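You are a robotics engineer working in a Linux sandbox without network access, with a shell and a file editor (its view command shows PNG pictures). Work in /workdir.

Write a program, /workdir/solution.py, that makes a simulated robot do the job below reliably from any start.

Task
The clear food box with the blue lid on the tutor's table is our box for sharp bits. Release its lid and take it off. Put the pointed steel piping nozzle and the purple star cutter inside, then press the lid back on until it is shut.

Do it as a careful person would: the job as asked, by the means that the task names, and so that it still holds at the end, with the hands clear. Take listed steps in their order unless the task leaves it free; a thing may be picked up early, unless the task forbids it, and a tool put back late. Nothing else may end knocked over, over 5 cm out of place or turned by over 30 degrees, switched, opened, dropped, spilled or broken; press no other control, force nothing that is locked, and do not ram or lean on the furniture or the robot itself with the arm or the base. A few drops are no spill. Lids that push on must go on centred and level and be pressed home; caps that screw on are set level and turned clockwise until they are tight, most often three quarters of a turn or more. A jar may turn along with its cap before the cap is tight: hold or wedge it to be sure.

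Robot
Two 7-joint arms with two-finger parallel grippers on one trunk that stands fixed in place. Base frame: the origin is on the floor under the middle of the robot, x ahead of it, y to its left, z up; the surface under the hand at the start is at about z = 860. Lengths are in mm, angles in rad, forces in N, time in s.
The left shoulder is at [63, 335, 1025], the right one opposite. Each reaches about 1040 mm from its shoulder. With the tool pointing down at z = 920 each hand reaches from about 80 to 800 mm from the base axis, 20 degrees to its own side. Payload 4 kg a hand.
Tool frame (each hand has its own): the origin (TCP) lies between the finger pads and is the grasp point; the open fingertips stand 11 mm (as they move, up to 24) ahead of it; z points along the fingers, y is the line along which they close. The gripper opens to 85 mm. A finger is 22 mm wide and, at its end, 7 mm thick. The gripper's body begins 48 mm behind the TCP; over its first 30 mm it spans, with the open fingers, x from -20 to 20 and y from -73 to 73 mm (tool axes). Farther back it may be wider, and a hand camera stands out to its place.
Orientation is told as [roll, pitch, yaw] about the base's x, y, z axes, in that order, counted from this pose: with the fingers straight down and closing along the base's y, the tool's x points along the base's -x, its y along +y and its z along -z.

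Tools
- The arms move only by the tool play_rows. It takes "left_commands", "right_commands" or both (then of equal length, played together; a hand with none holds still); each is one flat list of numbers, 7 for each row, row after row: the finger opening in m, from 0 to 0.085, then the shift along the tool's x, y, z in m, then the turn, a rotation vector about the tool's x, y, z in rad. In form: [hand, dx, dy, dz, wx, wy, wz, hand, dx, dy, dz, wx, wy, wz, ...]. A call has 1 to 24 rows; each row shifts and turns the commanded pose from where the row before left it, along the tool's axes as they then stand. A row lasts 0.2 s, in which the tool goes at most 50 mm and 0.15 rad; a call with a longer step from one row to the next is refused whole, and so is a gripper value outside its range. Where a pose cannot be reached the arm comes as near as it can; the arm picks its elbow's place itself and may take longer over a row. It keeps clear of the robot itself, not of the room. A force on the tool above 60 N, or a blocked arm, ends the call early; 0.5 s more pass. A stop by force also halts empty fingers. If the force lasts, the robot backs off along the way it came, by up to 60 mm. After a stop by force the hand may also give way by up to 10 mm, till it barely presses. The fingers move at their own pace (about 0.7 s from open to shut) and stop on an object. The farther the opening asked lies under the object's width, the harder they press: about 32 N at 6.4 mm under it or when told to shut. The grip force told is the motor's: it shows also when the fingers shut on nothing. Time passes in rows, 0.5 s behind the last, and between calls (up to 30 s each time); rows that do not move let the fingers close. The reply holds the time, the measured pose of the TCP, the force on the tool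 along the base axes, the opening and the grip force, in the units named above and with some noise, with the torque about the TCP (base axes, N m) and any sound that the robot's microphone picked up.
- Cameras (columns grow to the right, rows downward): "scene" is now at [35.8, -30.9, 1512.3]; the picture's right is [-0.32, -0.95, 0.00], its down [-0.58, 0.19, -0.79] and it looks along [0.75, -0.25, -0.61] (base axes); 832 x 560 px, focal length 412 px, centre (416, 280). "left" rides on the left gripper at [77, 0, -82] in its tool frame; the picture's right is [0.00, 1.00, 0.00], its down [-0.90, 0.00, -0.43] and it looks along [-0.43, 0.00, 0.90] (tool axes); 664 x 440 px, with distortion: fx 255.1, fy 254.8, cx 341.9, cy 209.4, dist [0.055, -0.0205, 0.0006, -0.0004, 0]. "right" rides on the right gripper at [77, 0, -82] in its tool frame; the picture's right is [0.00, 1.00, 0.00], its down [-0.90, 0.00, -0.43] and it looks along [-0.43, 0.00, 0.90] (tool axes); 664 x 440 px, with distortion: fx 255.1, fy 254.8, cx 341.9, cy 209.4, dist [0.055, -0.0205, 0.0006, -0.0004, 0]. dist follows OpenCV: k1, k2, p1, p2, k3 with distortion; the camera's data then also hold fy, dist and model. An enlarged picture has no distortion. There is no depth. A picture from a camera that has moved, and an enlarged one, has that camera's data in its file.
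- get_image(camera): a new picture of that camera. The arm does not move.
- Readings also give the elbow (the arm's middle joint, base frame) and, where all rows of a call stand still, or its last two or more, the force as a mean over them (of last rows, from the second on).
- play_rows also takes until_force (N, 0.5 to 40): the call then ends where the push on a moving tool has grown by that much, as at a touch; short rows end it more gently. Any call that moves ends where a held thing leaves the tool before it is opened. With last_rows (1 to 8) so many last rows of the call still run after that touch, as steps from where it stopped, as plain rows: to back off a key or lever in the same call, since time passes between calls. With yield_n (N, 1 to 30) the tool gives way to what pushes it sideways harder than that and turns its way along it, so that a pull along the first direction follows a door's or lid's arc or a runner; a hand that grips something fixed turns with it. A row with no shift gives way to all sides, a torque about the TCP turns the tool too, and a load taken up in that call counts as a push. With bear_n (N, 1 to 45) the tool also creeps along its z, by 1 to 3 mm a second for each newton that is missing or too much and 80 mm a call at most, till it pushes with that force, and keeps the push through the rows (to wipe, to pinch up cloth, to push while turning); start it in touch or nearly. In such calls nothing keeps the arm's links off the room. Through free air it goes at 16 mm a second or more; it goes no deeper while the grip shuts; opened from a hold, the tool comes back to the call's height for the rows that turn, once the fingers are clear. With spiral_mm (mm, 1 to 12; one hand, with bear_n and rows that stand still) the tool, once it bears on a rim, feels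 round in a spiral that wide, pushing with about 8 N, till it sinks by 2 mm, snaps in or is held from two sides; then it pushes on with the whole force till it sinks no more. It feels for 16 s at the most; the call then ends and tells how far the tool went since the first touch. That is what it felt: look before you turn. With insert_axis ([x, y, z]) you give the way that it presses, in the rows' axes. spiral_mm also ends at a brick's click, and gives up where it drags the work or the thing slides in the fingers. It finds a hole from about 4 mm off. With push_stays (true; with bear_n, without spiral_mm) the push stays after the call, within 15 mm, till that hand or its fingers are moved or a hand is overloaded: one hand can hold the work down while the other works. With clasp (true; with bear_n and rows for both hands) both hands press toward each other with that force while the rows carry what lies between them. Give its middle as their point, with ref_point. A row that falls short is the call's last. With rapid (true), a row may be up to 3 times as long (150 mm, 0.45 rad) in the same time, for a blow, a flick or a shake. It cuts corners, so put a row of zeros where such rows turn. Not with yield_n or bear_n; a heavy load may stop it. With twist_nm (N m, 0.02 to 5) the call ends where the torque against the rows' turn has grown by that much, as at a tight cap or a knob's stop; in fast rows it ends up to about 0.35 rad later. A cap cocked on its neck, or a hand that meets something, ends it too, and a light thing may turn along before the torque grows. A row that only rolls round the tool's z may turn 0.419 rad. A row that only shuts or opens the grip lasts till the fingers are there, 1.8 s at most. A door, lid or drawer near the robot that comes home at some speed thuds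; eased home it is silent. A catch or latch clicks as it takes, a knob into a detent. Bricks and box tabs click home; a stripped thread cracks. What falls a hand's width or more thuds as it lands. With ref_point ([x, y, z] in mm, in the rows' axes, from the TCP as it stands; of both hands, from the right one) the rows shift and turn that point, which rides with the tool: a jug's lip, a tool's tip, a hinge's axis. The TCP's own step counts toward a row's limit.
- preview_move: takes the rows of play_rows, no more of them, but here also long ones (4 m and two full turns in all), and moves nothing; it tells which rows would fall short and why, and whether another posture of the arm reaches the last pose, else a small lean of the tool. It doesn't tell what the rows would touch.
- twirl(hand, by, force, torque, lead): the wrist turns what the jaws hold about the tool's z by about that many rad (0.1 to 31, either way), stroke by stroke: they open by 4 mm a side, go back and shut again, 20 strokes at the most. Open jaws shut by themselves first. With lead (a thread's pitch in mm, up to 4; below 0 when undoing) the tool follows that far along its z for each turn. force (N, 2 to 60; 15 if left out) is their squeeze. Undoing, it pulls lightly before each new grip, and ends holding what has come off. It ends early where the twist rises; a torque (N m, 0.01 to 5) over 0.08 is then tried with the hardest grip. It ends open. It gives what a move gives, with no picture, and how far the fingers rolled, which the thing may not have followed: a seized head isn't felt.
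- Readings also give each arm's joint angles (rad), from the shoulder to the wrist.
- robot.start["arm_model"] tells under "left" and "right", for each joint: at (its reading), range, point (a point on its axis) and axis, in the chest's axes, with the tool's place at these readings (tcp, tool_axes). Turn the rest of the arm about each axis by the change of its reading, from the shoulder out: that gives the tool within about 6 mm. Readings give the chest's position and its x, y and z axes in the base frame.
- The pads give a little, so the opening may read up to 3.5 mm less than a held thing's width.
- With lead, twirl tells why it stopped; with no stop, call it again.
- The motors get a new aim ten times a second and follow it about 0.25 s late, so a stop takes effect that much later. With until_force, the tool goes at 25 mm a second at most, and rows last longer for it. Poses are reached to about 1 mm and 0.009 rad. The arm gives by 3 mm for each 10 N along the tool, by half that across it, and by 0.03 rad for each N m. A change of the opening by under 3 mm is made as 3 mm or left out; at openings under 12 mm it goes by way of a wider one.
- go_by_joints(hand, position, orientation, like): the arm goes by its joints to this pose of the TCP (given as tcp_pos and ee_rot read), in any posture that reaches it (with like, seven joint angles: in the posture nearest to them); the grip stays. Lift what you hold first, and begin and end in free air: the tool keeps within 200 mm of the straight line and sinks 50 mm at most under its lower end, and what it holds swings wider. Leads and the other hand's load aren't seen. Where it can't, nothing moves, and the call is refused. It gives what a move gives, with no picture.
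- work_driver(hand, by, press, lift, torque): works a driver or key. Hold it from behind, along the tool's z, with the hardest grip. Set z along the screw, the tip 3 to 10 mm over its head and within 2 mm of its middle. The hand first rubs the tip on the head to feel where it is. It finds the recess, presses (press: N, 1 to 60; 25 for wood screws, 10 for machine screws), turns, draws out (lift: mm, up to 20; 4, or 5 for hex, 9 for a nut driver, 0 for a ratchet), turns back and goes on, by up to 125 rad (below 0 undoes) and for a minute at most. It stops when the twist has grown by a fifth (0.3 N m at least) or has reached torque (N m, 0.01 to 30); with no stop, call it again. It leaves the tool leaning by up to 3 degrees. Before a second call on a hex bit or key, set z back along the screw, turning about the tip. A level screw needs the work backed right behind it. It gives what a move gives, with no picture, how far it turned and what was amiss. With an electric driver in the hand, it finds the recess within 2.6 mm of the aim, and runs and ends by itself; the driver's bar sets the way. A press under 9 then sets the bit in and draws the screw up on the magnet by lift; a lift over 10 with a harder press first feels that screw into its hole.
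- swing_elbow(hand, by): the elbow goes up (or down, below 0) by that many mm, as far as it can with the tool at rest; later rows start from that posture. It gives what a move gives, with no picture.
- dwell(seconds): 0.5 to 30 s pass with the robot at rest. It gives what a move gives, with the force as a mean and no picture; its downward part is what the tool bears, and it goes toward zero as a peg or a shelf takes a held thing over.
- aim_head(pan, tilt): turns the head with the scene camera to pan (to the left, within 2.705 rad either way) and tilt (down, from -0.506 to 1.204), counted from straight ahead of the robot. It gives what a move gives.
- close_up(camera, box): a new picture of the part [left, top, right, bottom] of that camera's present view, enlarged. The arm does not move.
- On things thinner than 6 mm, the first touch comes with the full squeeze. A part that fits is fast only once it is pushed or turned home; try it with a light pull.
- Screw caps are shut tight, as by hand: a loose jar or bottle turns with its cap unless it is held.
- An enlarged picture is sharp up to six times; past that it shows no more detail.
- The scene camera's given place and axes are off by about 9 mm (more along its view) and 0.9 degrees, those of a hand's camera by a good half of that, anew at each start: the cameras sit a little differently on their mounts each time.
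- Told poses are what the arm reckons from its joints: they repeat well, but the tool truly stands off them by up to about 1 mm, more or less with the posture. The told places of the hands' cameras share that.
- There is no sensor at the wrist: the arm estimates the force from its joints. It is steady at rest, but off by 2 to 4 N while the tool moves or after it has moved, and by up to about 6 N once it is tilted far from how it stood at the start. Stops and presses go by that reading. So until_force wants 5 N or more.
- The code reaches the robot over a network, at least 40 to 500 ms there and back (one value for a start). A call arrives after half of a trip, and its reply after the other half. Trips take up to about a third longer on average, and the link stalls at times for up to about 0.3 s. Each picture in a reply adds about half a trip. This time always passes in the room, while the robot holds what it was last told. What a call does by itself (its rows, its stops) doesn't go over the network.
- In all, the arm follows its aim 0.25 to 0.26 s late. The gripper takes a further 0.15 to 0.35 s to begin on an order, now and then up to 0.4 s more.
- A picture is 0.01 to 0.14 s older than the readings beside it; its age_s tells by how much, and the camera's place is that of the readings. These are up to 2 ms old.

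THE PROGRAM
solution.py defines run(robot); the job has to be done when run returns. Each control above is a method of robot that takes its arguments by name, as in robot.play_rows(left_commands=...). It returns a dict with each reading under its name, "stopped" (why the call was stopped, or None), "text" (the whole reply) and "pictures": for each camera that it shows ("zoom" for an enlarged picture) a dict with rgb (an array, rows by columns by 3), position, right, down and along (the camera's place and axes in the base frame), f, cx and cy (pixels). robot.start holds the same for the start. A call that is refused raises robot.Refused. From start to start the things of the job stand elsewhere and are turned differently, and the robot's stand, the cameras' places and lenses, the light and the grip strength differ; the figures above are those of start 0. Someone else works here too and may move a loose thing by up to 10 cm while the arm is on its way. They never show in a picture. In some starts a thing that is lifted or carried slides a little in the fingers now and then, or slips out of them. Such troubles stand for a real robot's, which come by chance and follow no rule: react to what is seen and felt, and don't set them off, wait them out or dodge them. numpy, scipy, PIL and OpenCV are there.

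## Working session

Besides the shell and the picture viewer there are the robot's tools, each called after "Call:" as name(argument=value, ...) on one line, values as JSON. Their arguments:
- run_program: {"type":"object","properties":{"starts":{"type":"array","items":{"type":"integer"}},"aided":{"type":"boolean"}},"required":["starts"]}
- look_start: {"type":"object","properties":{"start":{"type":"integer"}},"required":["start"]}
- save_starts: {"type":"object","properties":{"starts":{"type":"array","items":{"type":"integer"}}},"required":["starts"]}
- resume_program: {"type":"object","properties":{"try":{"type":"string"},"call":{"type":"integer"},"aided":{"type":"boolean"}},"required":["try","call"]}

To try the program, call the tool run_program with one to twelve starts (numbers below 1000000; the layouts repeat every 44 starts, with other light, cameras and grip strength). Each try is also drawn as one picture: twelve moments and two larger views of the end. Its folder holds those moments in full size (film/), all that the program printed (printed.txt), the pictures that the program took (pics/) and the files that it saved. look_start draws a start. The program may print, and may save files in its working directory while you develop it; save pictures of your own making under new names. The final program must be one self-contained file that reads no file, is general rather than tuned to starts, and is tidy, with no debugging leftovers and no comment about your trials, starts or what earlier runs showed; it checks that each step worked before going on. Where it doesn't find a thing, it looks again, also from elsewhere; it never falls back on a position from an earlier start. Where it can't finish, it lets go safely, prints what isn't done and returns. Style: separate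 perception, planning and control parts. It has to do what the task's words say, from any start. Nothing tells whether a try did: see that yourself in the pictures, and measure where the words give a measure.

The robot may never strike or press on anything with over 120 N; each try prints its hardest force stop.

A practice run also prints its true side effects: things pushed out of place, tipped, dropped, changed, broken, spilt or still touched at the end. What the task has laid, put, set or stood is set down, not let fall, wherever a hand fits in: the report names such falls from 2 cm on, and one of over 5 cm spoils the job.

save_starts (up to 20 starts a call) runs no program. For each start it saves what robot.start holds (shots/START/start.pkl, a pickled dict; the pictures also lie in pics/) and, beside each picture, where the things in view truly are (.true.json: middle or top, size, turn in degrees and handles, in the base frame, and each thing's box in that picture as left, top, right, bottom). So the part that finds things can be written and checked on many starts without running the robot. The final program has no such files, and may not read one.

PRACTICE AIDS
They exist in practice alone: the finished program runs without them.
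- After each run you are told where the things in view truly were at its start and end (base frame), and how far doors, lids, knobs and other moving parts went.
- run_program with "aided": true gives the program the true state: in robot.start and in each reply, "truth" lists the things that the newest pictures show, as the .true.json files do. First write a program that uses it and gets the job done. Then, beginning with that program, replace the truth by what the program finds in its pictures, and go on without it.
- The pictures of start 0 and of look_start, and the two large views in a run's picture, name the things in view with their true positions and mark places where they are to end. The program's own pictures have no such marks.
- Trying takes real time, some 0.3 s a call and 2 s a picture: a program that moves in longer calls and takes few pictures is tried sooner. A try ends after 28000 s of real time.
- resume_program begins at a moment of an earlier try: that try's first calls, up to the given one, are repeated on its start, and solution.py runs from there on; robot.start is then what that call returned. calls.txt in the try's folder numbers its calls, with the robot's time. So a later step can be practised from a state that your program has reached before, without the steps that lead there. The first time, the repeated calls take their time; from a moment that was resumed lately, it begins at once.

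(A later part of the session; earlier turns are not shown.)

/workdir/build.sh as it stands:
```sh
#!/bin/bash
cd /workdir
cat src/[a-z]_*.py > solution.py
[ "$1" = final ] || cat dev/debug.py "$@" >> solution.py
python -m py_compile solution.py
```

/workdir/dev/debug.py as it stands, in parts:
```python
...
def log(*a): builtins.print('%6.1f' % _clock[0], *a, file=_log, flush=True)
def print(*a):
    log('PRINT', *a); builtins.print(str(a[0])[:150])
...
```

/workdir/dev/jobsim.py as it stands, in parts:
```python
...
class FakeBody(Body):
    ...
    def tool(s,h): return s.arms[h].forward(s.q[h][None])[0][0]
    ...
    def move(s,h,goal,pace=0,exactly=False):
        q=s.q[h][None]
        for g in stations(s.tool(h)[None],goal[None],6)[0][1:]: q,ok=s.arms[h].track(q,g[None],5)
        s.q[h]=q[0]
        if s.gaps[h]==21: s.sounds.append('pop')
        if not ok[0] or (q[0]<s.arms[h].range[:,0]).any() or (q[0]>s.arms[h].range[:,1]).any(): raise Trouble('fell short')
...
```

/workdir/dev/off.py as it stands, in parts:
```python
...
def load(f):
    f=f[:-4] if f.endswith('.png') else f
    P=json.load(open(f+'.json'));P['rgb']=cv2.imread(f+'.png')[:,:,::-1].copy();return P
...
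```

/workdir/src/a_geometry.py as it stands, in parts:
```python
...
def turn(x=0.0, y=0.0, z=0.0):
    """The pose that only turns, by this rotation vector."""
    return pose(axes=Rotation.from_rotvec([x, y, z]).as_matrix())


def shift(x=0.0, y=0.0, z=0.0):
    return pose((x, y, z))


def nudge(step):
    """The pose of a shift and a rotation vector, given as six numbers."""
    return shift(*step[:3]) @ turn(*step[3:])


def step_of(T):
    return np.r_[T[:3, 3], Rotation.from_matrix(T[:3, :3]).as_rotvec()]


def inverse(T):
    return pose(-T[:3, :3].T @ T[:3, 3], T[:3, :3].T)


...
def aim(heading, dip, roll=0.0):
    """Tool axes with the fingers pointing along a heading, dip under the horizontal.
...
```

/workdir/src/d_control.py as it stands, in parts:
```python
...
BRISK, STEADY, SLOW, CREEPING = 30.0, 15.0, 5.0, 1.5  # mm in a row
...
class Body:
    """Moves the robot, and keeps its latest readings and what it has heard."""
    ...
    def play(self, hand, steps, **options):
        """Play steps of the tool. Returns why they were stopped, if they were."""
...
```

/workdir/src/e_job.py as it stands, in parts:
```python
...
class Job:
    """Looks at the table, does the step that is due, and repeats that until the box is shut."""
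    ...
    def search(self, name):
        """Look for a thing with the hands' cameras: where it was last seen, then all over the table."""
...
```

```bash
cd /workdir; for s in 107 108 110 114 111; do echo == $s; ./lg 042_start$s 140 | grep -v '#.* play' | sed -n '/CHAOS/,$p' | grep '=  lid\|PRINT\|=  box\|in hand' | awk '!seen[$2 $3 $4 $5]++' | head -9; done; cat dev/mont.py | head -20; ls runs/042_start107/film
```

```text
== 107
 269.0 PRINT CHAOS drop lid1
 271.1 PRINT Trouble: dropped.
 281.8  =  lid scene (616.8 -85.1 893.5 y-105.7 t39.6)  truth ([613.0, -87.0, 898.0], 73.0, 40, 276)
 281.8 PRINT Trouble: no hand has a free route.
 281.8  =  lid scene (614.9 -85.4 897.3 y-107.6 t45.0)  truth ([613.0, -87.0, 898.0], 73.0, 40, 276)
 281.8  =  lid scene (615.8 -85.7 897.3 y-108.6 t50.1)  truth ([613.0, -87.0, 898.0], 73.0, 40, 276)
 281.8  =  lid scene (615.2 -85.4 896.9 y-107.7 t44.4)  truth ([613.0, -87.0, 898.0], 73.0, 40, 276)
 281.8  =  lid scene (616.9 -85.1 893.4 y-105.8 t39.7)  truth ([613.0, -87.0, 898.0], 73.0, 40, 276)
 281.8  =  lid scene (614.8 -85.4 897.4 y-107.9 t45.1)  truth ([613.0, -87.0, 898.0], 73.0, 40, 276)
== 108
 181.9 PRINT CHAOS drop lid0
 183.9 PRINT Trouble: dropped.
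 195.3  =  lid scene (683.8 62.3 891.4 y-58.7 t38.4)  truth ([689.0, 65.0, 898.0], 121.0, 40, 188)
 204.9  =  lid right (684.0 60.8 890.9 y-58.2 t39.1)  truth ([689.0, 65.0, 898.0], 121.0, 40, 205)
 207.5  =  lid right (683.9 60.9 890.8 y-58.4 t39.0)  truth ([689.0, 65.0, 898.0], 121.0, 40, 208)
 221.9 PRINT Trouble: the right hand was stopped (stopped in row 4 (right hand): the arm was blocked (hand on something outside); the comman
 239.7  =  lid scene (693.4 59.8 890.6 y-67.5 t38.4)  truth ([698.0, 62.0, 898.0], 113.0, 40, 233)
 249.5  =  lid left (693.7 60.7 891.5 y-66.7 t38.8)  truth ([698.0, 62.0, 898.0], 113.0, 40, 250)
 251.9  =  lid left (693.4 61.0 890.9 y-66.6 t38.7)  truth ([698.0, 62.0, 898.0], 113.0, 40, 252)
== 110
 168.7 PRINT CHAOS drop lid0
 171.5 PRINT Trouble: dropped.
 183.9  =  lid scene (585.4 -65.3 902.9 y-106.4 t24.0)  truth ([585.0, -67.0, 912.0], 74.0, 24, 177)
 198.6  =  lid left (583.9 -62.4 903.0 y-105.5 t25.7)  truth ([585.0, -67.0, 912.0], 74.0, 24, 199)
 203.1  =  lid left (585.3 -62.9 903.5 y-105.6 t24.9)  truth ([585.0, -67.0, 912.0], 74.0, 24, 203)
 221.4  =  in hand [ 2.  -3.8 -1.7 -5.2  0.7  0. ] (577.3 -64.4 948.5 y-105.5 t9.7) ([575.0, -64.0, 957.0], 73.0, 10, 221)
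 250.3  =  lid scene (630.5 -179.8 870.0 y-107.2 t0.0)  truth ([631.0, -178.0, 878.0], 73.0, 0, 242)
 250.3  =  box scene (576.3 32.1 860.0 y89.0 t0.0)  truth ([575.0, 33.0, 890.0], 86.0, 0, 250)
 288.8  =  box left (573.1 33.7 860.0 y85.0 t0.0)  truth ([575.0, 33.0, 890.0], 86.0, 0, 289)
== 114
 293.3 PRINT CHAOS drop lid1
 295.5 PRINT Trouble: dropped.
 302.0  =  lid scene (628.8 -97.8 902.8 y-114.2 t44.2)  truth ([639.0, -101.0, 901.0], 58.0, 46, 296)
 309.6  =  lid right (636.4 -99.4 894.1 y-124.2 t44.3)  truth ([640.0, -101.0, 901.0], 56.0, 45, 310)
 315.2  =  lid right (636.0 -99.2 894.4 y-124.0 t44.3)  truth ([640.0, -101.0, 901.0], 56.0, 45, 315)
 317.9  =  lid right (636.2 -99.0 894.3 y-124.2 t44.1)  truth ([640.0, -101.0, 901.0], 56.0, 45, 318)
 326.9 PRINT Trouble: the right fingers shut to 14 mm instead of 21.
 338.5  =  lid scene (651.1 -104.1 891.0 y-123.0 t38.7)  truth ([653.0, -106.0, 898.0], 56.0, 40, 335)
 353.8  =  lid right (649.3 -104.7 890.6 y-124.5 t39.2)  truth ([653.0, -106.0, 898.0], 56.0, 40, 354)
== 111
 341.4 PRINT CHAOS drop lid1
 344.0 PRINT Trouble: dropped.
 350.6  =  lid scene (583.5 -61.0 900.2 y-64.9 t19.0)  truth ([586.0, -58.0, 905.0], 115.0, 19, 344)
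 361.3  =  lid left (587.7 -58.5 896.8 y-63.0 t17.7)  truth ([586.0, -58.0, 905.0], 115.0, 19, 361)
 365.1  =  lid left (588.2 -57.0 896.2 y-63.4 t17.7)  truth ([586.0, -58.0, 905.0], 115.0, 19, 365)
 383.4  =  in hand [ 4.6 -5.8 -4.3 -8.6 -3.6 -6.3] (583.1 -65.2 936.5 y-70.2 t7.1) ([582.0, -66.0, 944.0], 109.0, 6, 383)
 409.0  =  lid scene (631.2 13.1 870.0 y-70.9 t0.0)  truth ([632.0, 14.0, 878.0], 109.0, 0, 402)
 409.0  =  box scene (624.1 -205.9 860.0 y89.7 t0.0)  truth ([622.0, -204.0, 890.0], 91.0, 0, 409)
 422.8  =  box left (621.6 -203.4 860.0 y90.3 t0.0)  truth ([622.0, -204.0, 890.0], 91.0, 0, 423)
import sys,cv2,numpy as np
def montage(files,cols,scale,out):
    import os
    if os.path.exists(out): os.remove(out)
    ims=[cv2.resize(cv2.imread(f),None,fx=scale,fy=scale,interpolation=cv2.INTER_AREA) for f in files]
    h=max(i.shape[0] for i in ims);w=max(i.shape[1] for i in ims)
    rows=(len(ims)+cols-1)//cols
    M=np.zeros((rows*h,cols*w,3),np.uint8)
    for k,i in enumerate(ims):
        M[k//cols*h:k//cols*h+i.shape[0],k%cols*w:k%cols*w+i.shape[1]]=i
    cv2.imwrite(out,M)
if __name__=='__main__':
    montage(sys.argv[4:],int(sys.argv[2]),float(sys.argv[3]),sys.argv[1])
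00_0s.png
01_20s.png
02_56s.png
03_69s.png
04_97s.png
05_124s.png
06_164s.png
07_202s.png
08_249s.png
09_283s.png
10_288s.png
11_292s.png
```

```bash
cd /workdir; ./py - <<'E'
import glob,cv2,numpy as np
ims=[]
for s,c in ((107,None),(108,None),(110,None),(114,None)):
    fs=sorted(glob.glob(f'/workdir/runs/042_start{s}/pics/*_zoom.png'),key=lambda f:int(f.split('/')[-1].split('_')[0]))
    import json
    good=[f for f in fs if json.load(open(f[:-4]+'.json'))['position'][2]>1400]
    ims.append(cv2.resize(cv2.imread(good[-1]),(520,350)))
cv2.imwrite('/tmp/o.png',np.vstack([np.hstack(ims[:2]),np.hstack(ims[2:])]))
E
./lg 042_start110 150 | sed -n '/288.8/,$p' | head -60 | cut -c1-150
```

```text
 288.8    #128 play l 16  [578.1, 79.1, 990.5] [0.002, 0.147, -1.587] F [-0.3, -1.4, 0.0] gap 13.9  
 288.8  =  box left (573.1 33.7 860.0 y85.0 t0.0)  truth ([575.0, 33.0, 890.0], 86.0, 0, 289)
 288.8 >> set_down nozzle #130
 293.5    #131 play l 2  [576.5, 79.0, 989.7] [0.0, 0.146, -1.654] F [0.4, -1.3, -0.9] gap 13.9  
 294.8    #132 play l 1  [577.8, 79.8, 990.4] [0.0, 0.155, -1.662] F [0.5, -1.1, -1.2] gap 13.9  
 298.7    #133 play l 14 {'until_force': 5.0} [577.3, 80.3, 921.8] [0.0, 0.146, -1.662] F [-0.1, -0.3, 0.1] gap 13.9  
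 301.5    #134 play l 9 {'until_force': 5.0} [577.4, 79.2, 909.8] [-0.002, 0.155, -1.653] F [-0.7, -1.3, 2.1] gap 13.9  
 303.2    #135 play l 1  [577.2, 79.4, 908.5] [-0.002, 0.155, -1.653] F [0.0, -0.1, 0.4] gap 19.9  
 307.8    #136 play l 18  [577.4, 80.1, 994.4] [0.004, 0.145, -1.662] F [0.0, -0.4, 0.7] gap 19.9  
 307.8  =  box left (573.1 33.4 860.0 y85.6 t0.0)  truth ([575.0, 33.0, 890.0], 86.0, 0, 308)
 307.8  =  nozzle left (576.1 83.2 864.0 y0.0 t0.0)  truth ([578.0, 83.0, 885.0], -24.0, 0, 308)
 320.4 >> survey #141
 320.4  =  lid scene (630.5 -179.8 870.0 y-107.2 t0.0)  truth ([631.0, -178.0, 878.0], 73.0, 0, 308)
 320.4  =  box scene (573.1 33.4 860.0 y85.6 t0.0)  truth ([575.0, 33.0, 890.0], 86.0, 0, 320)
 320.4  =  star scene (352.2 -288.4 860.0 y18.0 t0.0)  truth ([355.0, -286.0, 870.0], 18.0, 0, 320)
 320.4 >> put_in star #146
 333.6    #147 play r 1  [358.4, -579.3, 1221.3] [-0.002, 0.14, 2.442] F [0.2, 1.5, -0.7] gap 70.3  
 336.9  -  plan right cost 2.7 (571.9 17.5 864.0 y175.6 t0.0) [0.15, 0.02, 0.0, 2.03, -0.0, 1.09, -0.46] [0.05, 0.02, -0.1, 2.03, 0.0, 1.09, -0.47]
 336.9  =  star right (352.9 -288.8 860.0 y19.1 t0.0)  truth ([355.0, -286.0, 870.0], 18.0, 0, 337)
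 340.4    #151 play r 4  [344.8, -286.0, 940.0] [0.0, -0.005, 2.85] F [-0.2, 0.5, -0.8] gap 70.3  
 340.4  =  star right (352.4 -288.1 860.0 y19.1 t0.0)  truth ([355.0, -286.0, 870.0], 18.0, 0, 340)
 343.3    #154 play r 1  [344.8, -286.1, 940.3] [0.0, -0.003, 2.848] F [-0.1, 0.6, -0.7] gap 70.3  
 346.6    #155 play r 11 {'until_force': 8.0} [344.2, -286.0, 889.7] [0.003, 0.002, 2.842] F [-0.9, -0.2, -1.0] gap 70.3  
 348.9    #156 play r 1  [344.4, -285.9, 890.1] [0.002, 0.003, 2.842] F [-0.7, 0.3, -0.8] gap 52.3  
 351.3    #157 play r 6  [344.3, -286.1, 974.2] [0.001, 0.007, 2.85] F [0.6, 0.9, -2.5] gap 52.3  
 357.1    #158 play r 24  [555.8, 5.2, 973.6] [0.003, -0.005, 3.055] F [-0.8, -0.3, -3.1] gap 52.3  
 358.3    #159 play r 1  [563.5, 17.4, 973.1] [0.0, -0.003, 3.062] F [-1.7, 0.2, -1.2] gap 52.3  
 358.3  =  box right (574.5 31.3 860.0 y86.7 t0.0)  truth ([575.0, 33.0, 890.0], 86.0, 0, 358)
 358.3 >> set_down star #161
 362.5    #162 play r 1  [566.5, 16.1, 974.8] [0.0, -0.002, 3.082] F [-0.9, 0.1, -1.1] gap 52.3  
 363.7    #163 play r 1  [564.4, 15.9, 974.3] [0.0, -0.002, 3.082] F [-0.2, 0.1, -1.9] gap 52.3  
 367.6    #164 play r 14 {'until_force': 5.0} [565.6, 16.0, 905.3] [0.002, 0.005, 3.093] F [-0.1, -0.2, -1.3] gap 52.3  
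 370.5    #165 play r 9 {'until_force': 5.0} [565.6, 16.2, 894.8] [0.002, 0.0, 3.084] F [-0.4, 1.4, 3.0] gap 52.3  
 372.1    #166 play r 1  [565.6, 16.3, 892.7] [0.002, 0.0, 3.084] F [0.2, 1.3, 0.1] gap 58.8  
 376.7    #167 play r 18  [566.0, 15.1, 977.7] [-0.007, 0.0, 3.082] F [0.6, 1.1, -1.7] gap 58.8  
 376.7  =  box right (573.8 28.3 860.0 y87.6 t0.0)  truth ([574.0, 30.0, 890.0], 86.0, 0, 377)
 376.7  =  star right (573.4 11.7 864.0 y177.8 t0.0)  truth ([576.0, 14.0, 874.0], 33.0, 0, 377)
 387.1 >> survey #172
 387.1  =  lid scene (630.5 -179.9 870.0 y-107.2 t0.0)  truth ([631.0, -178.0, 878.0], 73.0, 0, 384)
 387.1  =  box scene (573.8 28.3 860.0 y87.6 t0.0)  truth ([574.0, 30.0, 890.0], 86.0, 0, 387)
 387.1 >> put_lid_on #176
 394.3    #177 play r 1  [357.8, -579.3, 1221.4] [-0.002, 0.143, 2.443] F [1.3, -0.2, -0.6] gap 84.7  
 400.6  -  plan right cost 0.2 None [0.8, 0.5, 0.0, 1.4, 0.36, 0.98, -0.96] [0.8, 0.5, -0.0, 1.4, 0.36, 0.98, -0.96]
 400.6  =  box right False  truth ([574.0, 30.0, 890.0], 86.0, 0, 401)
 406.0  -  plan right cost 0.4 None [0.65, 0.49, -0.5, 1.78, 1.25, 0.94, -1.87] [0.67, 0.48, -0.48, 1.78, 1.24, 0.93, -1.86]
 406.0  =  box right (573.3 28.6 860.0 y87.0 t0.0)  truth ([574.0, 30.0, 890.0], 86.0, 0, 406)
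 406.0 >> take_lid #183
 411.6    #184 play r 1  [503.9, 28.6, 993.1] [-0.002, 0.77, 3.14] F [-0.3, -0.8, 0.4] gap 28.3  
 426.8  -  plan right cost 3.8 (573.3 28.6 913.0 y-93.0 t0.0) [0.57, 0.56, -0.5, 2.21, -1.51, -1.16, -1.04] [0.58, 0.56, -0.49, 2.21, -1.51, -1.15, -1
 426.8  =  lid right (635.2 -178.2 870.0 y-104.8 t0.0)  truth ([631.0, -178.0, 878.0], 73.0, 0, 427)
 431.2    #192 play r 6  [565.2, -159.4, 894.9] [-0.969, 0.004, 1.311] F [-0.3, -1.2, -1.1] gap 28.3  
 432.5    #193 play r 1  [565.1, -159.3, 895.0] [-0.969, 0.003, 1.312] F [-0.2, -1.2, -0.9] gap 28.3  
 434.5    #194 play r 4  [564.6, -160.0, 891.5] [-0.974, -0.003, 1.312] F [-1.4, -2.4, 1.9] gap 28.3  
 438.4    #195 play r 14  [584.2, -165.4, 891.1] [-0.972, -0.003, 1.312] F [-2.6, -0.9, 5.5] gap 28.3  
 440.1    #196 play r 1  [585.1, -166.2, 889.7] [-0.971, -0.003, 1.313] F [0.3, -0.9, -0.6] gap 20.4  
 441.8    #197 play r 3  [584.9, -166.3, 902.1] [-0.971, -0.003, 1.313] F [-0.2, -1.2, -1.9] gap 20.4  
 441.8  =  in hand [-2.2  1.   0.7 -1.2 -1.2  0. ] (642.8 -179.2 884.0 y-104.8 t1.6) ([641.0, -179.0, 891.0], 75.0, 0, 442)
 441.8 >> lay_lid_down right #198
 441.8  =  in hand [-2.   1.   0.6 -1.1 -1.3 -0. ] (642.7 -179.4 883.9 y-104.8 t1.6) ([641.0, -179.0, 891.0], 75.0, 0, 442)
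 446.1    #200 play r 5  [584.6, -165.3, 964.0] [-0.971, -0.003, 1.313] F [0.1, -0.2, -1.0] gap 20.4  
```

View /tmp/o.png

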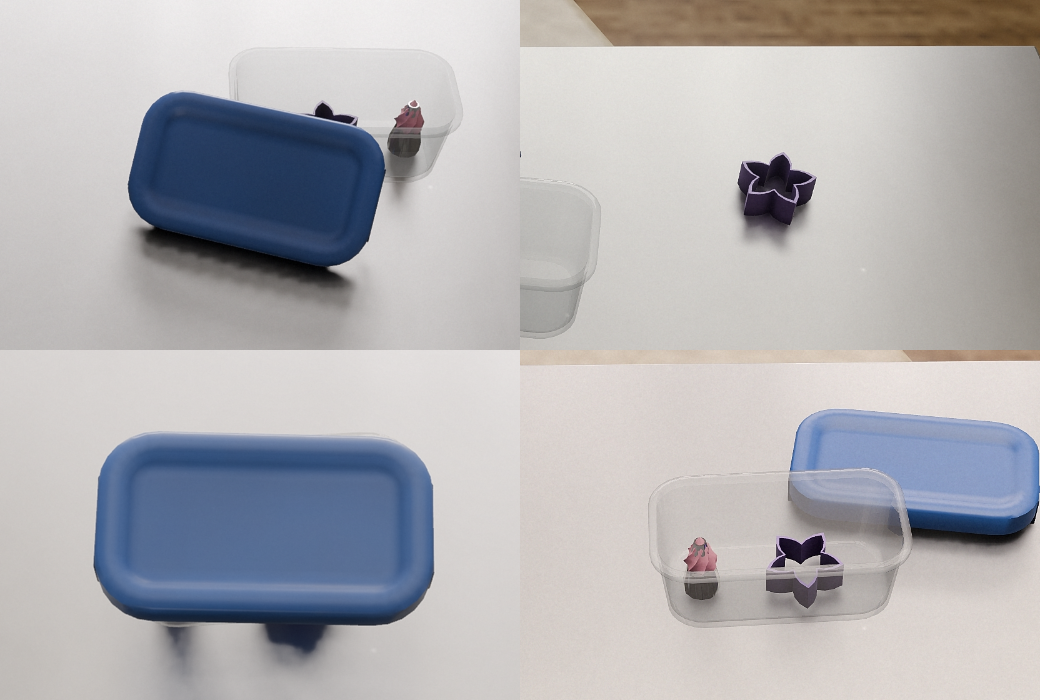

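```bash
cd /workdir; ./lg 042_start110 150 | sed -n '/446.1/,$p' | grep -v 'survey\|let_go' | sed -n '8,62p'; ./lg 042_start111 150 | sed -n '/422.8/,$p' | grep  'in hand\|PRINT\|lid\b' | head -24
```

```text
 462.0    #207 play r 6  [531.5, -145.6, 931.5] [-0.986, -0.025, 1.316] F [-0.5, -1.8, -1.7] gap 29.3  
 462.0 PRINT Trouble: the lid has not gone onto the box.
 465.7    #208 play r 13  [478.2, -132.5, 966.7] [-0.986, -0.025, 1.316] F [0.7, -0.3, -0.8] gap 29.3  
 467.2    #209 play r 2  [478.5, -132.9, 997.5] [-0.986, -0.024, 1.314] F [-0.9, -1.4, -1.0] gap 29.3  
 479.2  =  lid scene (666.3 -180.7 870.0 y-105.1 t0.0)  truth ([667.0, -179.0, 878.0], 75.0, 0, 475)
 479.2  =  box scene (573.3 28.6 860.0 y87.0 t0.0)  truth ([574.0, 30.0, 890.0], 86.0, 0, 479)
 479.2 >> put_lid_on #216
 486.3    #217 play r 1  [358.2, -578.9, 1221.3] [0.002, 0.143, 2.444] F [0.8, 0.8, -1.5] gap 85.2  
 492.4  -  plan right cost 0.2 None [0.8, 0.5, -0.0, 1.4, 0.36, 0.98, -0.96] [0.81, 0.5, 0.01, 1.39, 0.35, 0.99, -0.96]
 492.4  =  box right False  truth ([574.0, 30.0, 890.0], 86.0, 0, 492)
 497.6  -  plan right cost 0.4 None [0.65, 0.49, -0.5, 1.78, 1.25, 0.94, -1.87] [0.67, 0.48, -0.47, 1.78, 1.23, 0.93, -1.86]
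 497.6  =  box right (573.0 28.4 860.0 y87.0 t0.0)  truth ([574.0, 30.0, 890.0], 86.0, 0, 498)
 497.6 >> take_lid #223
 502.8    #224 play r 1  [503.5, 29.0, 992.8] [-0.004, 0.77, 3.137] F [0.4, -0.4, -1.7] gap 29.3  
 517.7  -  plan right cost 5.6 (573.0 28.4 913.0 y-93.0 t0.0) [0.47, 0.57, -0.5, 2.18, -1.41, -1.1, -0.99] [0.51, 0.56, -0.45, 2.19, -1.4, -1.08, -1.0
 517.7  =  lid right (670.6 -178.9 870.0 y-102.7 t0.0)  truth ([667.0, -179.0, 878.0], 75.0, 0, 518)
 522.3    #232 play r 6  [600.2, -162.9, 894.3] [-0.965, 0.002, 1.345] F [-1.7, -1.9, -1.1] gap 29.3  
 523.5    #233 play r 1  [598.7, -162.6, 894.7] [-0.974, -0.002, 1.355] F [-0.4, -1.5, -0.1] gap 29.3  
 525.1    #234 play r 3  [600.2, -163.1, 892.3] [-0.967, 0.0, 1.344] F [-1.0, -2.4, 1.9] gap 29.3  
 528.9    #235 play r 14  [618.8, -166.4, 890.9] [-0.972, 0.003, 1.348] F [-1.2, 0.1, 3.0] gap 29.3  
 530.8    #236 play r 1  [619.5, -167.0, 888.8] [-0.972, 0.003, 1.348] F [0.3, -2.1, -1.1] gap 20.4  
 532.4    #237 play r 3  [619.4, -167.3, 901.9] [-0.972, 0.002, 1.348] F [-0.3, -1.1, -0.8] gap 20.4  
 532.4  =  in hand [-0.9  1.1  1.5  0.1 -1.1  0. ] (677.6 -179.6 884.6 y-102.8 t1.2) ([676.0, -180.0, 892.0], 77.0, 1, 532)
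 535.4    #239 play r 5  [619.2, -167.2, 963.0] [-0.974, 0.002, 1.349] F [0.0, -1.9, -2.3] gap 20.4  
 539.6    #240 play r 16  [501.1, 31.1, 956.8] [-1.239, -0.014, 1.524] F [-0.4, -1.3, 0.2] gap 20.4  
 539.6  =  in hand [-0.2 -0.2 -0.1  0.2 -0.   0. ] (562.8 29.3 955.7 y-93.0 t15.7) ([560.0, 29.0, 962.0], 87.0, 17, 540)
 539.6 >> hook_lid #241
 542.0    #242 play r 2  [501.4, 31.4, 947.8] [-1.237, -0.022, 1.524] F [-1.2, -1.9, 0.7] gap 20.4  
 543.3    #243 play r 1  [502.5, 29.9, 947.4] [-1.236, -0.023, 1.524] F [-2.0, -1.3, 0.1] gap 20.4  
 546.9    #244 play r 13 {'until_force': 5.0} [500.6, 31.6, 931.8] [-1.242, -0.026, 1.525] F [-1.0, -0.4, 2.1] gap 20.9  
 546.9 >> seat_lid right #244
 549.5    #245 play r 8  [511.9, 28.8, 925.1] [-1.229, -0.002, 1.52] F [-3.1, -1.3, -0.7] gap 20.4  
 551.6    #246 play r 5  [515.1, 30.5, 930.4] [-1.102, -0.021, 1.524] F [0.1, -1.0, -0.9] gap 20.4  
 553.6    #247 play r 5  [521.7, 29.6, 934.7] [-0.972, -0.014, 1.518] F [-2.2, -1.8, 2.0] gap 20.4  
 555.3    #248 play r 3 {'until_force': 5.0} [522.5, 31.0, 932.8] [-0.948, -0.016, 1.515] F [-1.0, -2.0, 4.4] gap 20.4  
 555.3  =  in hand [ 0.4  1.4  4.9  6.3 -0.6 -0. ] (582.8 28.6 918.9 y-93.2 t5.4) ([580.0, 28.0, 926.0], 86.0, 7, 555)
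 559.3    #250 play r 10  [511.3, 30.2, 924.4] [-1.223, -0.029, 1.525] F [-3.5, -2.1, 3.7] gap 16.8  
 559.3  =  in hand [ 2.1  0.6 16.5 18.8 -4.  -3.8] (569.2 26.4 938.4 y-98.0 t33.7) ([562.0, 27.0, 947.0], 87.0, 52, 559)
 565.6    #252 play r 22  [524.1, 27.3, 932.0] [-0.906, -0.079, 1.584] F [-1.1, -1.5, -1.0] gap 13.7  
 567.6    #253 play r 5  [525.8, 28.6, 934.4] [-0.783, -0.094, 1.576] F [-0.7, -0.8, 0.7] gap 13.2  
 569.8    #254 play r 5  [534.5, 27.6, 937.5] [-0.639, -0.092, 1.561] F [-2.8, 0.1, 3.1] gap 12.7  
 571.4    #255 play r 3 {'until_force': 5.0} [535.4, 27.8, 936.7] [-0.626, -0.1, 1.562] F [-3.2, 0.3, 6.3] gap 12.7  
 571.4  =  in hand [ 0.7  0.9  1.5 -0.5 -1.4 -0. ] (592.1 27.9 917.2 y-93.1 t1.8) ([590.0, 28.0, 932.0], 89.0, 25, 571)
 574.9    #257 play r 1  [534.9, 28.0, 936.5] [-0.626, -0.098, 1.562] F [-1.5, -0.4, -2.2] gap 28.3  
 577.3    #258 play r 7  [516.6, 27.8, 932.3] [-0.612, -0.105, 1.561] F [-0.2, -0.2, 0.6] gap 28.3  
 579.4    #259 play r 5  [473.7, 20.3, 993.4] [-0.615, -0.105, 1.561] F [-0.4, 0.2, -1.5] gap 28.3  
 590.6  =  lid scene (585.0 28.4 915.8 y-88.9 t21.9)  truth ([580.0, 30.0, 926.0], 91.0, 22, 587)
 590.6 >> press_lid #264
 595.4    #265 play l 1  [358.3, 579.8, 1221.2] [0.003, 0.141, -2.444] F [0.5, 0.0, -0.2] gap 85.2  
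 601.5  -  plan left cost 0.5 None [0.46, 0.6, 0.0, 1.0, -0.08, 1.42, 0.59] [0.45, 0.6, -0.02, 1.0, -0.07, 1.42, 0.59]
 601.5  =  lid left (583.2 30.2 917.5 y-89.2 t21.8)  truth ([580.0, 30.0, 926.0], 91.0, 22, 602)
 601.5 >> park_lid #269
 601.5 >> take_lid #269
 601.5 PRINT Trouble: no hand has a free route.
 609.7  =  lid scene (584.6 28.3 916.2 y-88.8 t21.9)  truth ([580.0, 30.0, 926.0], 91.0, 22, 602)
 422.8 >> take_lid #208
 440.5  =  lid left (630.7 13.4 870.0 y-71.6 t0.0)  truth ([632.0, 14.0, 878.0], 109.0, 0, 440)
 454.0  =  in hand [ 0.7 -3.  -2.9 -4.8  0.1  0. ] (633.0 13.6 880.2 y-71.8 t4.8) ([634.0, 14.0, 889.0], 108.0, 5, 454)
 454.0  =  in hand [ 0.8 -2.8 -3.1 -4.5  0.1 -0. ] (633.1 13.6 880.1 y-71.8 t4.5) ([634.0, 14.0, 889.0], 108.0, 5, 454)
 471.4 PRINT Trouble: the lid has not gone onto the box.
 489.1  =  lid scene (635.9 16.3 870.0 y-71.8 t0.0)  truth ([637.0, 17.0, 878.0], 108.0, 0, 485)
 502.5 >> take_lid #244
 512.1  =  lid left (636.0 17.4 870.0 y-72.5 t0.0)  truth ([637.0, 17.0, 878.0], 108.0, 0, 512)
 525.5  =  in hand [-8.1  4.8 -2.4  2.2  0.6  0. ] (644.1 28.7 881.4 y-72.6 t2.3) ([641.0, 17.0, 892.0], 107.0, 1, 526)
 532.0  =  in hand [ 10.4 -10.   -3.  -11.8   0.2  -0. ] (603.5 -214.1 951.4 y-89.8 t3.9) ([603.0, -214.0, 959.0], 89.0, 4, 532)
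 532.0  =  in hand [ 2.3 -5.1 -5.8 -9.7  0.7  0. ] (603.5 -214.1 951.5 y-89.9 t3.9) ([603.0, -214.0, 960.0], 89.0, 4, 532)
 553.1 PRINT Trouble: the lid has not gone onto the box.
 565.6  =  lid scene (704.1 16.0 870.0 y-91.2 t0.0)  truth ([704.0, 16.0, 878.0], 89.0, 0, 558)
 578.9 >> take_lid #281
 589.4  =  lid left (703.3 17.0 870.0 y-92.1 t0.0)  truth ([704.0, 16.0, 878.0], 89.0, 0, 589)
 602.8  =  in hand [ 0.  -1.5  1.4  1.3  0.5 -0. ] (706.9 16.4 884.6 y-92.1 t1.2) ([707.0, 16.0, 892.0], 88.0, 0, 603)
 609.8  =  in hand [ 0.6 -2.9 -2.4 -5.2  0.4 -0. ] (611.0 -204.0 952.0 y-89.6 t10.6) ([610.0, -204.0, 960.0], 90.0, 11, 610)
 612.7  =  in hand [-0.8  1.7 -1.   0.2 -0.1 -0. ] (614.5 -202.4 956.3 y-89.7 t15.3) ([612.0, -203.0, 964.0], 90.0, 16, 613)
 612.7 >> hook_lid #299
 619.7 >> seat_lid left #302
 627.0  =  in hand [ 0.6 -0.4  1.3  1.1 -0.3 -0. ] (629.9 -203.6 914.2 y-90.1 t0.6) ([630.0, -204.0, 922.0], 90.0, 1, 627)
 640.6  =  lid scene (628.2 -205.0 915.0 y-89.5 t0.1)  truth ([630.0, -204.0, 921.0], 90.0, 0, 634)
 640.6 >> press_lid #314
 648.6  =  lid right (630.8 -206.4 911.7 y-89.9 t0.9)  truth ([630.0, -204.0, 921.0], 90.0, 0, 649)
```

```bash
cd /workdir; grep -n '' runs/042_start110/calls.txt | sed -n '239,258p' | cut -c1-200; grep '#244\|#245' runs/042_start110/log.txt; ls runs/042_start110/pics | grep right.png | tail -5; ls runs/042_start110/film
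```

```text
239:239 535.4 s play_rows
240:240 539.6 s play_rows
241:241 540.2 s get_image
242:242 542.0 s play_rows
243:243 543.3 s play_rows
244:244 546.9 s play_rows
245:245 549.5 s play_rows
246:246 551.6 s play_rows
247:247 553.6 s play_rows
248:248 555.3 s play_rows
249:249 555.9 s get_image
250:250 559.3 s play_rows
251:251 559.9 s get_image
252:252 565.6 s play_rows
253:253 567.6 s play_rows
254:254 569.8 s play_rows
255:255 571.4 s play_rows
256:256 571.9 s get_image
257:257 574.9 s play_rows
258:258 577.3 s play_rows
 546.9    #244 play r 13 {'until_force': 5.0} [500.6, 31.6, 931.8] [-1.242, -0.026, 1.525] F [-1.0, -0.4, 2.1] M [0.38, -0.5, 0.17] gap 20.9  
 546.9 >> seat_lid right #244
 549.5    #245 play r 8  [511.9, 28.8, 925.1] [-1.229, -0.002, 1.52] F [-3.1, -1.3, -0.7] M [-0.11, -0.19, 0.28] gap 20.4  
287_right.png
289_right.png
295_right.png
324_right.png
331_right.png
00_0s.png
01_31s.png
02_78s.png
03_108s.png
04_154s.png
05_218s.png
06_321s.png
07_434s.png
08_566s.png
09_628s.png
10_679s.png
11_729s.png
```

```bash
cd /workdir; ls runs/042_start110/pics | grep png | awk -F_ '$1>=238 && $1<=262'; ./py - <<'E'
import glob,cv2,numpy as np
fs=sorted(glob.glob('/workdir/runs/042_start110/pics/*_right.png'),key=lambda f:int(f.split('/')[-1].split('_')[0]))
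fs=[f for f in fs if 241<=int(f.split('/')[-1].split('_')[0])<=256][:3]
print(fs)
ims=[cv2.imread(f) for f in fs]+[cv2.resize(cv2.imread('/workdir/runs/042_start110/film/08_566s.png'),(664,440))]
cv2.imwrite('/tmp/o.png',cv2.resize(np.vstack([np.hstack(ims[:2]),np.hstack(ims[2:])]),None,fx=.85,fy=.85))
E
```

```text
249_scene.png
250_zoom.png
251_zoom.png
252_zoom.png
256_right.png
258_right.png
259_zoom.png
['/workdir/runs/042_start110/pics/256_right.png']Traceback (most recent call last):
  File "<stdin>", line 6, in <module>
    return _nx.concatenate(arrs, 1, dtype=dtype, casting=casting)
           ~~~~~~~~~~~~~~~^^^^^^^^^^^^^^^^^^^^^^^^^^^^^^^^^^^^^^^
ValueError: need at least one array to concatenate
```

View /tmp/o.png

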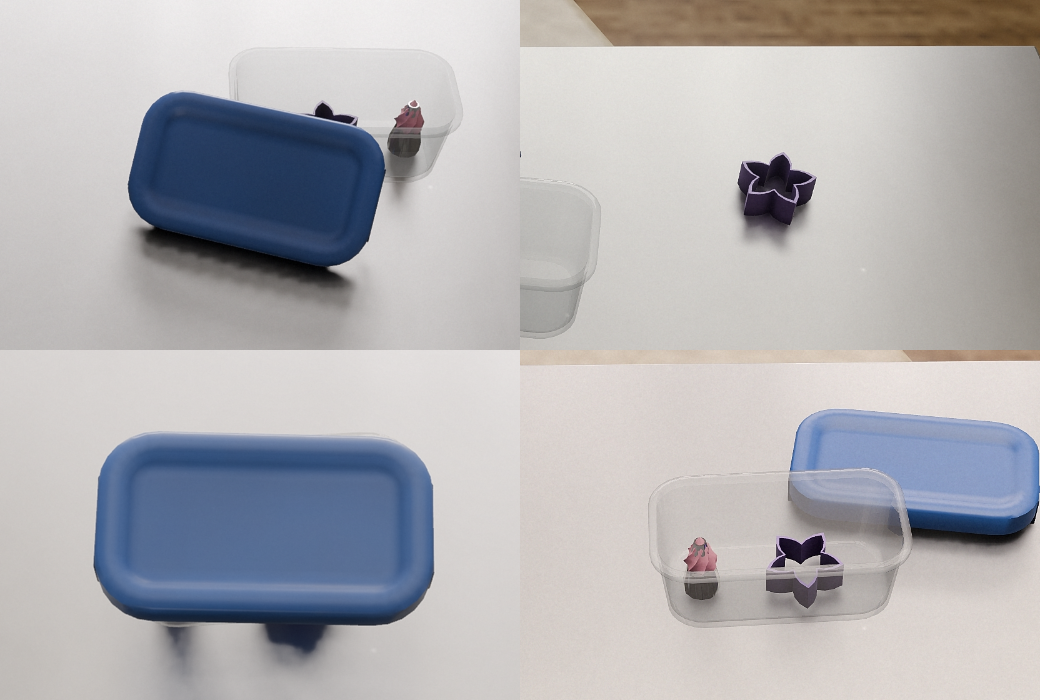

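```bash
cd /workdir; rm /tmp/o.png; ls runs/042_start110/pics | grep right.png | tail -9 | tr '\n' ' '; R=runs/042_start110; ./py dev/mont.py /tmp/o.png 2 0.8 $(ls $R/pics/*_right.png | tail -6 | head -3) $R/film/08_566s.png
```

```text
258_right.png 267_right.png 275_right.png 279_right.png 287_right.png 289_right.png 295_right.png 324_right.png 331_right.png 
```

View /tmp/o.png

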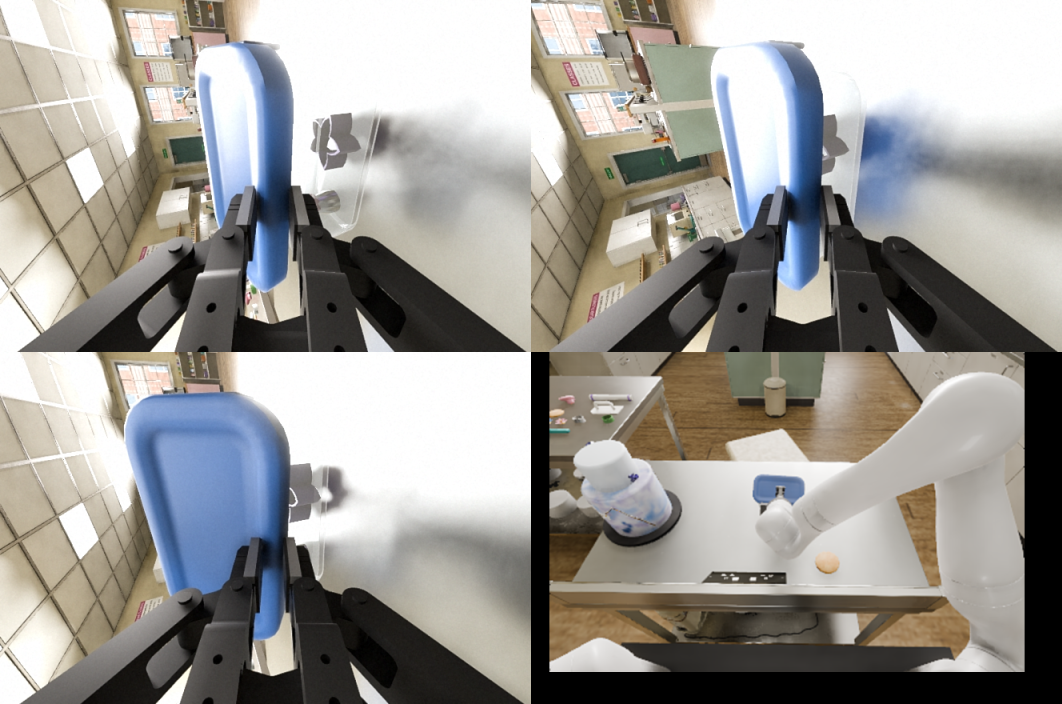

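```bash
cd /workdir; cat > dev/seats.py <<'E'
import re,glob,sys,numpy as np
n=0
for run in sorted(sum((glob.glob(g) for g in sys.argv[1:]),[])):
    try: L=open(run+'/log.txt').read().split('\n')
    except: continue
    for i,l in enumerate(L):
        if '>> seat_lid' not in l: continue
        n+=1
        res=[]
        for m in L[i+1:]:
            if '>>' in m: break
            g=re.search(r'in hand.*\(\[(\S+), (\S+), (\S+)\], (\S+), (\S+),',m)
            if g: res.append((float(g[3]),float(g[5])))
        zs=[re.search(r'\[(\S+), (\S+), (\S+)\].*gap (\S+)',m) for m in L[i-3:i+5] if ' play ' in m]
        pre=[m for m in L[:i] if 'in hand' in m][-1]; g=re.search(r'\((\S+) (\S+) (\S+) y(\S+) t(\S+)\) \(\[(\S+), (\S+), (\S+)\], (\S+), (\S+),',pre)
        box=[m for m in L[:i] if '=  box' in m and 'False' not in m and 'scene' not in m][-1]; b=re.search(r'\((\S+) (\S+) (\S+) y(\S+) t(\S+)\).*\(\[(\S+), (\S+), (\S+)\], (\S+),',box)
        w=lambda a:(a+90)%180-90
        err='lat %.1f fwd %.1f yaw %.1f'%((float(g[7])-float(g[2]))-(float(b[7])-float(b[2])),(float(g[6])-float(g[1])+2.2)-(float(b[6])-float(b[1])),w(float(g[9])-float(g[4]))-w(float(b[9])-float(b[4])))
        bad=len(res)!=1 or res[0][1]>2
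        if bad or '-a' in sys.argv: print(run[5:],'BAD' if bad else '   ',err,res,[(z[3],z[4]) for z in zs])
print(n)
E
python dev/seats.py 'runs/03[4-9]_*' 'runs/04*'; python dev/seats.py 'runs/04[12]*' 'runs/039*' -a | grep -v BAD | cut -c1-200
```

```text
039_start94 BAD lat 0.3 fwd -1.1 yaw -0.4 [(924.0, 4.0), (937.0, 20.0), (921.0, 0.0)] [('949.0', '20.4'), ('948.9', '20.4'), ('929.1', '20.4'), ('929.1', '20.4'), ('932.8', '20.4'), ('933.9', '20.4'), ('932.6', '20.4')]
039_start96 BAD lat -0.3 fwd -3.0 yaw -3.4 [(925.0, 3.0)] [('949.3', '20.5'), ('936.2', '20.5'), ('929.5', '20.5'), ('928.2', '20.5'), ('933.0', '20.5'), ('935.6', '20.5'), ('933.9', '20.5')]
042_start110 BAD lat -1.9 fwd -1.6 yaw 1.0 [(926.0, 7.0), (947.0, 52.0), (932.0, 25.0)] [('947.8', '20.4'), ('947.4', '20.4'), ('931.8', '20.9'), ('925.1', '20.4'), ('930.4', '20.4'), ('934.7', '20.4'), ('932.8', '20.4')]
49
039_start36     lat -0.7 fwd -0.5 yaw -0.6 [(922.0, 1.0)] [('948.0', '20.3'), ('948.1', '20.3'), ('928.4', '20.3'), ('927.6', '20.3'), ('931.4', '20.3'), ('932.5', '20.3'), ('932.4', '20.3')]
039_start88     lat -0.8 fwd -1.8 yaw -1.8 [(922.0, 1.0)] [('949.3', '20.3'), ('950.2', '20.3'), ('932.1', '20.3'), ('931.1', '20.3'), ('932.7', '20.3'), ('937.9', '20.3'), ('933.4', '20.3')]
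039_start90     lat -1.3 fwd -3.6 yaw -3.1 [(926.0, 2.0)] [('950.6', '20.4'), ('950.2', '20.4'), ('931.0', '20.4'), ('930.9', '20.4'), ('933.2', '20.4'), ('938.4', '20.4'), ('936.3', '20.4')]
039_start91     lat -1.4 fwd -1.9 yaw -0.3 [(921.0, 1.0)] [('947.8', '20.5'), ('948.6', '20.5'), ('927.4', '20.5'), ('928.3', '20.5'), ('931.7', '20.5'), ('933.6', '20.5'), ('931.6', '20.5')]
039_start92     lat 0.4 fwd -0.9 yaw -1.0 [(921.0, 1.0)] [('947.1', '20.4'), ('947.6', '20.4'), ('926.7', '20.4'), ('928.2', '20.4'), ('929.8', '20.4'), ('932.2', '20.4'), ('931.2', '20.4')]
039_start93     lat 0.7 fwd -2.5 yaw -1.6 [(922.0, 2.0)] [('946.9', '20.4'), ('947.7', '20.4'), ('929.3', '20.4'), ('927.9', '20.4'), ('929.8', '20.4'), ('934.2', '20.4'), ('932.2', '20.4')]
039_start95     lat -0.9 fwd -2.3 yaw 1.9 [(922.0, 1.0)] [('947.8', '20.5'), ('948.7', '20.5'), ('927.3', '20.5'), ('928.7', '20.5'), ('931.9', '20.5'), ('934.2', '20.5'), ('931.9', '20.5')]
039_start97     lat 0.0 fwd -0.6 yaw 0.5 [(921.0, 1.0)] [('947.9', '20.5'), ('947.8', '20.5'), ('928.8', '20.5'), ('927.7', '20.5'), ('931.4', '20.5'), ('932.7', '20.5'), ('932.3', '20.5')]
039_start98     lat 0.5 fwd -1.9 yaw 1.2 [(922.0, 1.0)] [('948.3', '20.4'), ('948.4', '20.4'), ('929.0', '20.4'), ('929.4', '20.4'), ('931.2', '20.4'), ('934.9', '20.4'), ('932.2', '20.4')]
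041_start101     lat -0.4 fwd -1.2 yaw -0.2 [(921.0, 1.0)] [('947.8', '20.4'), ('946.7', '20.4'), ('927.7', '20.4'), ('928.8', '20.4'), ('929.9', '20.4'), ('932.8', '20.4'), ('930.0', '20.4')]
041_start102     lat 1.4 fwd -0.7 yaw -1.1 [(922.0, 1.0)] [('948.7', '20.4'), ('948.7', '20.4'), ('928.5', '20.4'), ('929.2', '20.4'), ('932.0', '20.4'), ('932.9', '20.4'), ('932.7', '20.4')]
041_start96     lat 0.3 fwd -0.8 yaw -0.9 [(921.0, 1.0)] [('946.9', '20.5'), ('946.5', '20.5'), ('927.6', '20.5'), ('927.0', '20.5'), ('930.8', '20.5'), ('930.9', '20.5'), ('931.7', '20.5')]
041_start99     lat -0.1 fwd -0.8 yaw 1.2 [(922.0, 1.0)] [('947.8', '20.5'), ('949.2', '20.5'), ('929.2', '20.5'), ('929.1', '20.5'), ('932.0', '20.5'), ('933.8', '20.5'), ('931.7', '20.5')]
042_start105     lat 0.9 fwd -2.1 yaw -0.1 [(921.0, 1.0)] [('950.3', '20.4'), ('936.1', '20.4'), ('928.7', '20.4'), ('930.0', '20.4'), ('932.3', '20.4'), ('934.7', '20.4'), ('932.5', '20.4')]
042_start106     lat -0.6 fwd -0.5 yaw -1.0 [(921.0, 1.0)] [('947.0', '20.5'), ('948.6', '20.5'), ('927.6', '20.5'), ('927.8', '20.5'), ('931.2', '20.5'), ('933.2', '20.5'), ('931.1', '20.5')]
042_start109     lat 0.7 fwd -1.1 yaw -0.9 [(921.0, 1.0)] [('948.0', '20.4'), ('947.9', '20.4'), ('928.8', '20.4'), ('928.8', '20.4'), ('931.4', '20.4'), ('932.8', '20.4'), ('931.5', '20.4')]
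042_start111     lat 0.2 fwd -0.7 yaw -1.0 [(922.0, 1.0)] [('947.2', '20.3'), ('947.2', '20.3'), ('928.3', '20.3'), ('928.7', '20.3'), ('930.4', '20.3'), ('933.1', '20.3'), ('931.2', '20.3')]
042_start112     lat 0.8 fwd -0.8 yaw -0.2 [(922.0, 1.0)] [('949.0', '20.5'), ('946.6', '20.5'), ('929.3', '20.5'), ('928.7', '20.5'), ('931.0', '20.5'), ('932.6', '20.5'), ('932.2', '20.5')]
042_start113     lat 0.2 fwd 0.1 yaw -0.1 [(921.0, 0.0)] [('947.9', '20.4'), ('948.0', '20.4'), ('928.9', '20.4'), ('928.5', '20.4'), ('932.0', '20.4'), ('933.1', '20.4'), ('931.5', '20.4')]
22
```

```bash
cd /workdir; cat > /tmp/x.py <<'E'

def run(robot):
    b=Body(robot); h='right'; r=np.random.default_rng(0)
    job=Job(robot); b=job.body
    b.move(h,shift(560,-150,1010)@aim(0,0.5)@turn(z=np.pi/2),BRISK)
    C=b.tool(h); P=builtins.print
    for k in range(24):
        d=r.normal(size=3)*[6,6,6]*(k%3>0) ; a=r.normal(size=3)*0.05*(k%2)
        n=int(max(np.linalg.norm(d)/1.5,np.linalg.norm(a)/0.03))+1
        st=np.r_[d,a]/n
        b.play(h,[st]*n,**({'until_force':5.0} if k%4==1 else {}))
        C0=C
        for _ in range(n): C=C@nudge(st)
        T=b.tool(h)
        P(k,n,(C-C0)[:3,3],'err',(T-C)[:3,3],step_of(inverse(C)@T)[3:]*1000,b.readings['stopped'] or '')
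E
./build.sh /tmp/x.py
```

```text
(no output)
```

Call:
run_program(starts=[110], aided=true)

```text
start 110: the program ran to its end; ended at 57 s after 25 calls; force stops 0; side effects: none; picture: runs/043_start110/film.png
truly, at the start (base frame, mm): food box middle [578.0, 30.0, 890.0], turned 90.0 degrees; used piping nozzle middle [670.0, 297.0, 881.0], turned -29.0 degrees; star cookie cutter middle [355.0, -286.0, 870.0], turned 18.0 degrees; right tutor socket switch middle [272.0, 127.0, 931.0], turned to -7.0 degrees (shut -7.0, open 7.0); left tutor socket switch middle [272.0, 83.0, 931.0], turned to -7.0 degrees (shut -7.0, open 7.0); plain cookie middle [358.0, -120.0, 864.0], turned 90.0 degrees; lid middle [578.0, 30.0, 919.0], turned 90.0 degrees; two-tier marbled cake middle [525.0, 485.0, 991.0], turned 90.0 degrees
truly, at the end (base frame, mm): food box middle [578.0, 30.0, 890.0], turned 90.0 degrees; used piping nozzle middle [670.0, 297.0, 881.0], turned -29.0 degrees; star cookie cutter middle [355.0, -286.0, 870.0], turned 18.0 degrees; lid middle [578.0, 30.0, 919.0], turned 90.0 degrees; plain cookie middle [358.0, -120.0, 864.0], turned 90.0 degrees; right tutor socket switch middle [272.0, 127.0, 931.0], turned to -7.0 degrees (shut -7.0, open 7.0); left tutor socket switch middle [272.0, 83.0, 931.0], turned to -7.0 degrees (shut -7.0, open 7.0); two-tier marbled cake middle [525.0, 485.0, 991.0], turned 90.0 degrees
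truly, parts that move: right tutor socket switch turns from -7 (shut) to 7 (open) degrees: -7 at the start, -7 to -7 on the way, -7 at the end; left tutor socket switch turns from -7 (shut) to 7 (open) degrees: -7 at the start, -7 to -7 on the way, -7 at the end
0 1 [0. 0. 0.] err [ 0.  -0.6 -0.1] [2.  0.9 0.5] 
1 8 [-6.4 -7.9 -2.9] err [ 0.1 -0.6  0.3] [ 0.1  7.9 -1.6] 
2 11 [-6.  13.7  5.3] err [-0.6 -0.2 -0.2] [ 0.1  7.9 -1.6] 
3 3 [0. 0. 0.] err [-0.6 -0.3  0.4] [-4.8  3.   2.2] 
4 5 [-3.9 -5.7  1.3] err [-0.4 -0.3 -0. ] [-6.8  3.5  1.4] 
5 5 [-0.5  5.9  1.9] err [-0.3 -0.1  0.2] [-5.9  1.   2.4] 
6 1 [0. 0. 0.] err [-0.3 -0.3  0.3] [-5.9  1.   2.4] 
7 7 [-0.9 -7.6 -5.5] err [-0.8  0.5 -0.2] [-3.2  4.9  0.7] 
8 10 [-2.6 -9.7 -9.1] err [-0.8 -0.8  0.1] [-1.2  5.8 -1. ] 
9 3 [0. 0. 0.] err [-1.2 -0.2  0.5] [-3.6  5.3  0.3] 
10 9 [12.5  2.3  2.1] err [-0.5 -0.4 -0.1] [-3.6  5.3  0.3] 
11 9 [-0.6 -8.3 -9.9] err [-0.6 -1.1  0.2] [-2.3  1.4  1.3] 
12 1 [0. 0. 0.] err [-0.6 -0.9  0.3] [-2.3  1.4  1.3] 
13 9 [ -5.6   1.1 -10.7] err [-0.9 -0.9  0.9] [-3.1  3.8  1.1] 
14 7 [ 0.7  8.2 -4.3] err [-1.1 -0.1  0.5] [-3.1  3.8  1.1] 
15 3 [0. 0. 0.] err [-0.3 -0.9  0.8] [ 1.2  1.3 -0.6] 
16 6 [-4.5 -1.9  7.4] err [-0.3 -0.9  0.9] [ 1.2  1.3 -0.6] 
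17 6 [8.1 0.5 2. ] err [-0.3 -1.   1.3] [ 0.7  8.1 -0.7] 
18 1 [0. 0. 0.] err [-0.5 -0.9  1.2] [ 0.7  8.1 -0.7] 
19 8 [ 9.3 -4.2 -2.6] err [ 0.  -0.7  0.9] [-1.5  2.5  0.2] 
20 5 [-3.1 -3.5 -5.1] err [ 0.6 -0.3  1.1] [-1.5  3.7 -1.4] 
21 3 [0. 0. 0.] err [ 0.  -1.   0.8] [-3.6  1.7 -1.2] 
22 6 [-5.3 -0.3 -6.3] err [ 0.5 -0.2  0.9] [-4.6  1.7 -1.2] 
23 11 [-2.2 15.6 -3.2] err [-0.1 -0.8  0.3] [0.6 3.9 0.1]
```

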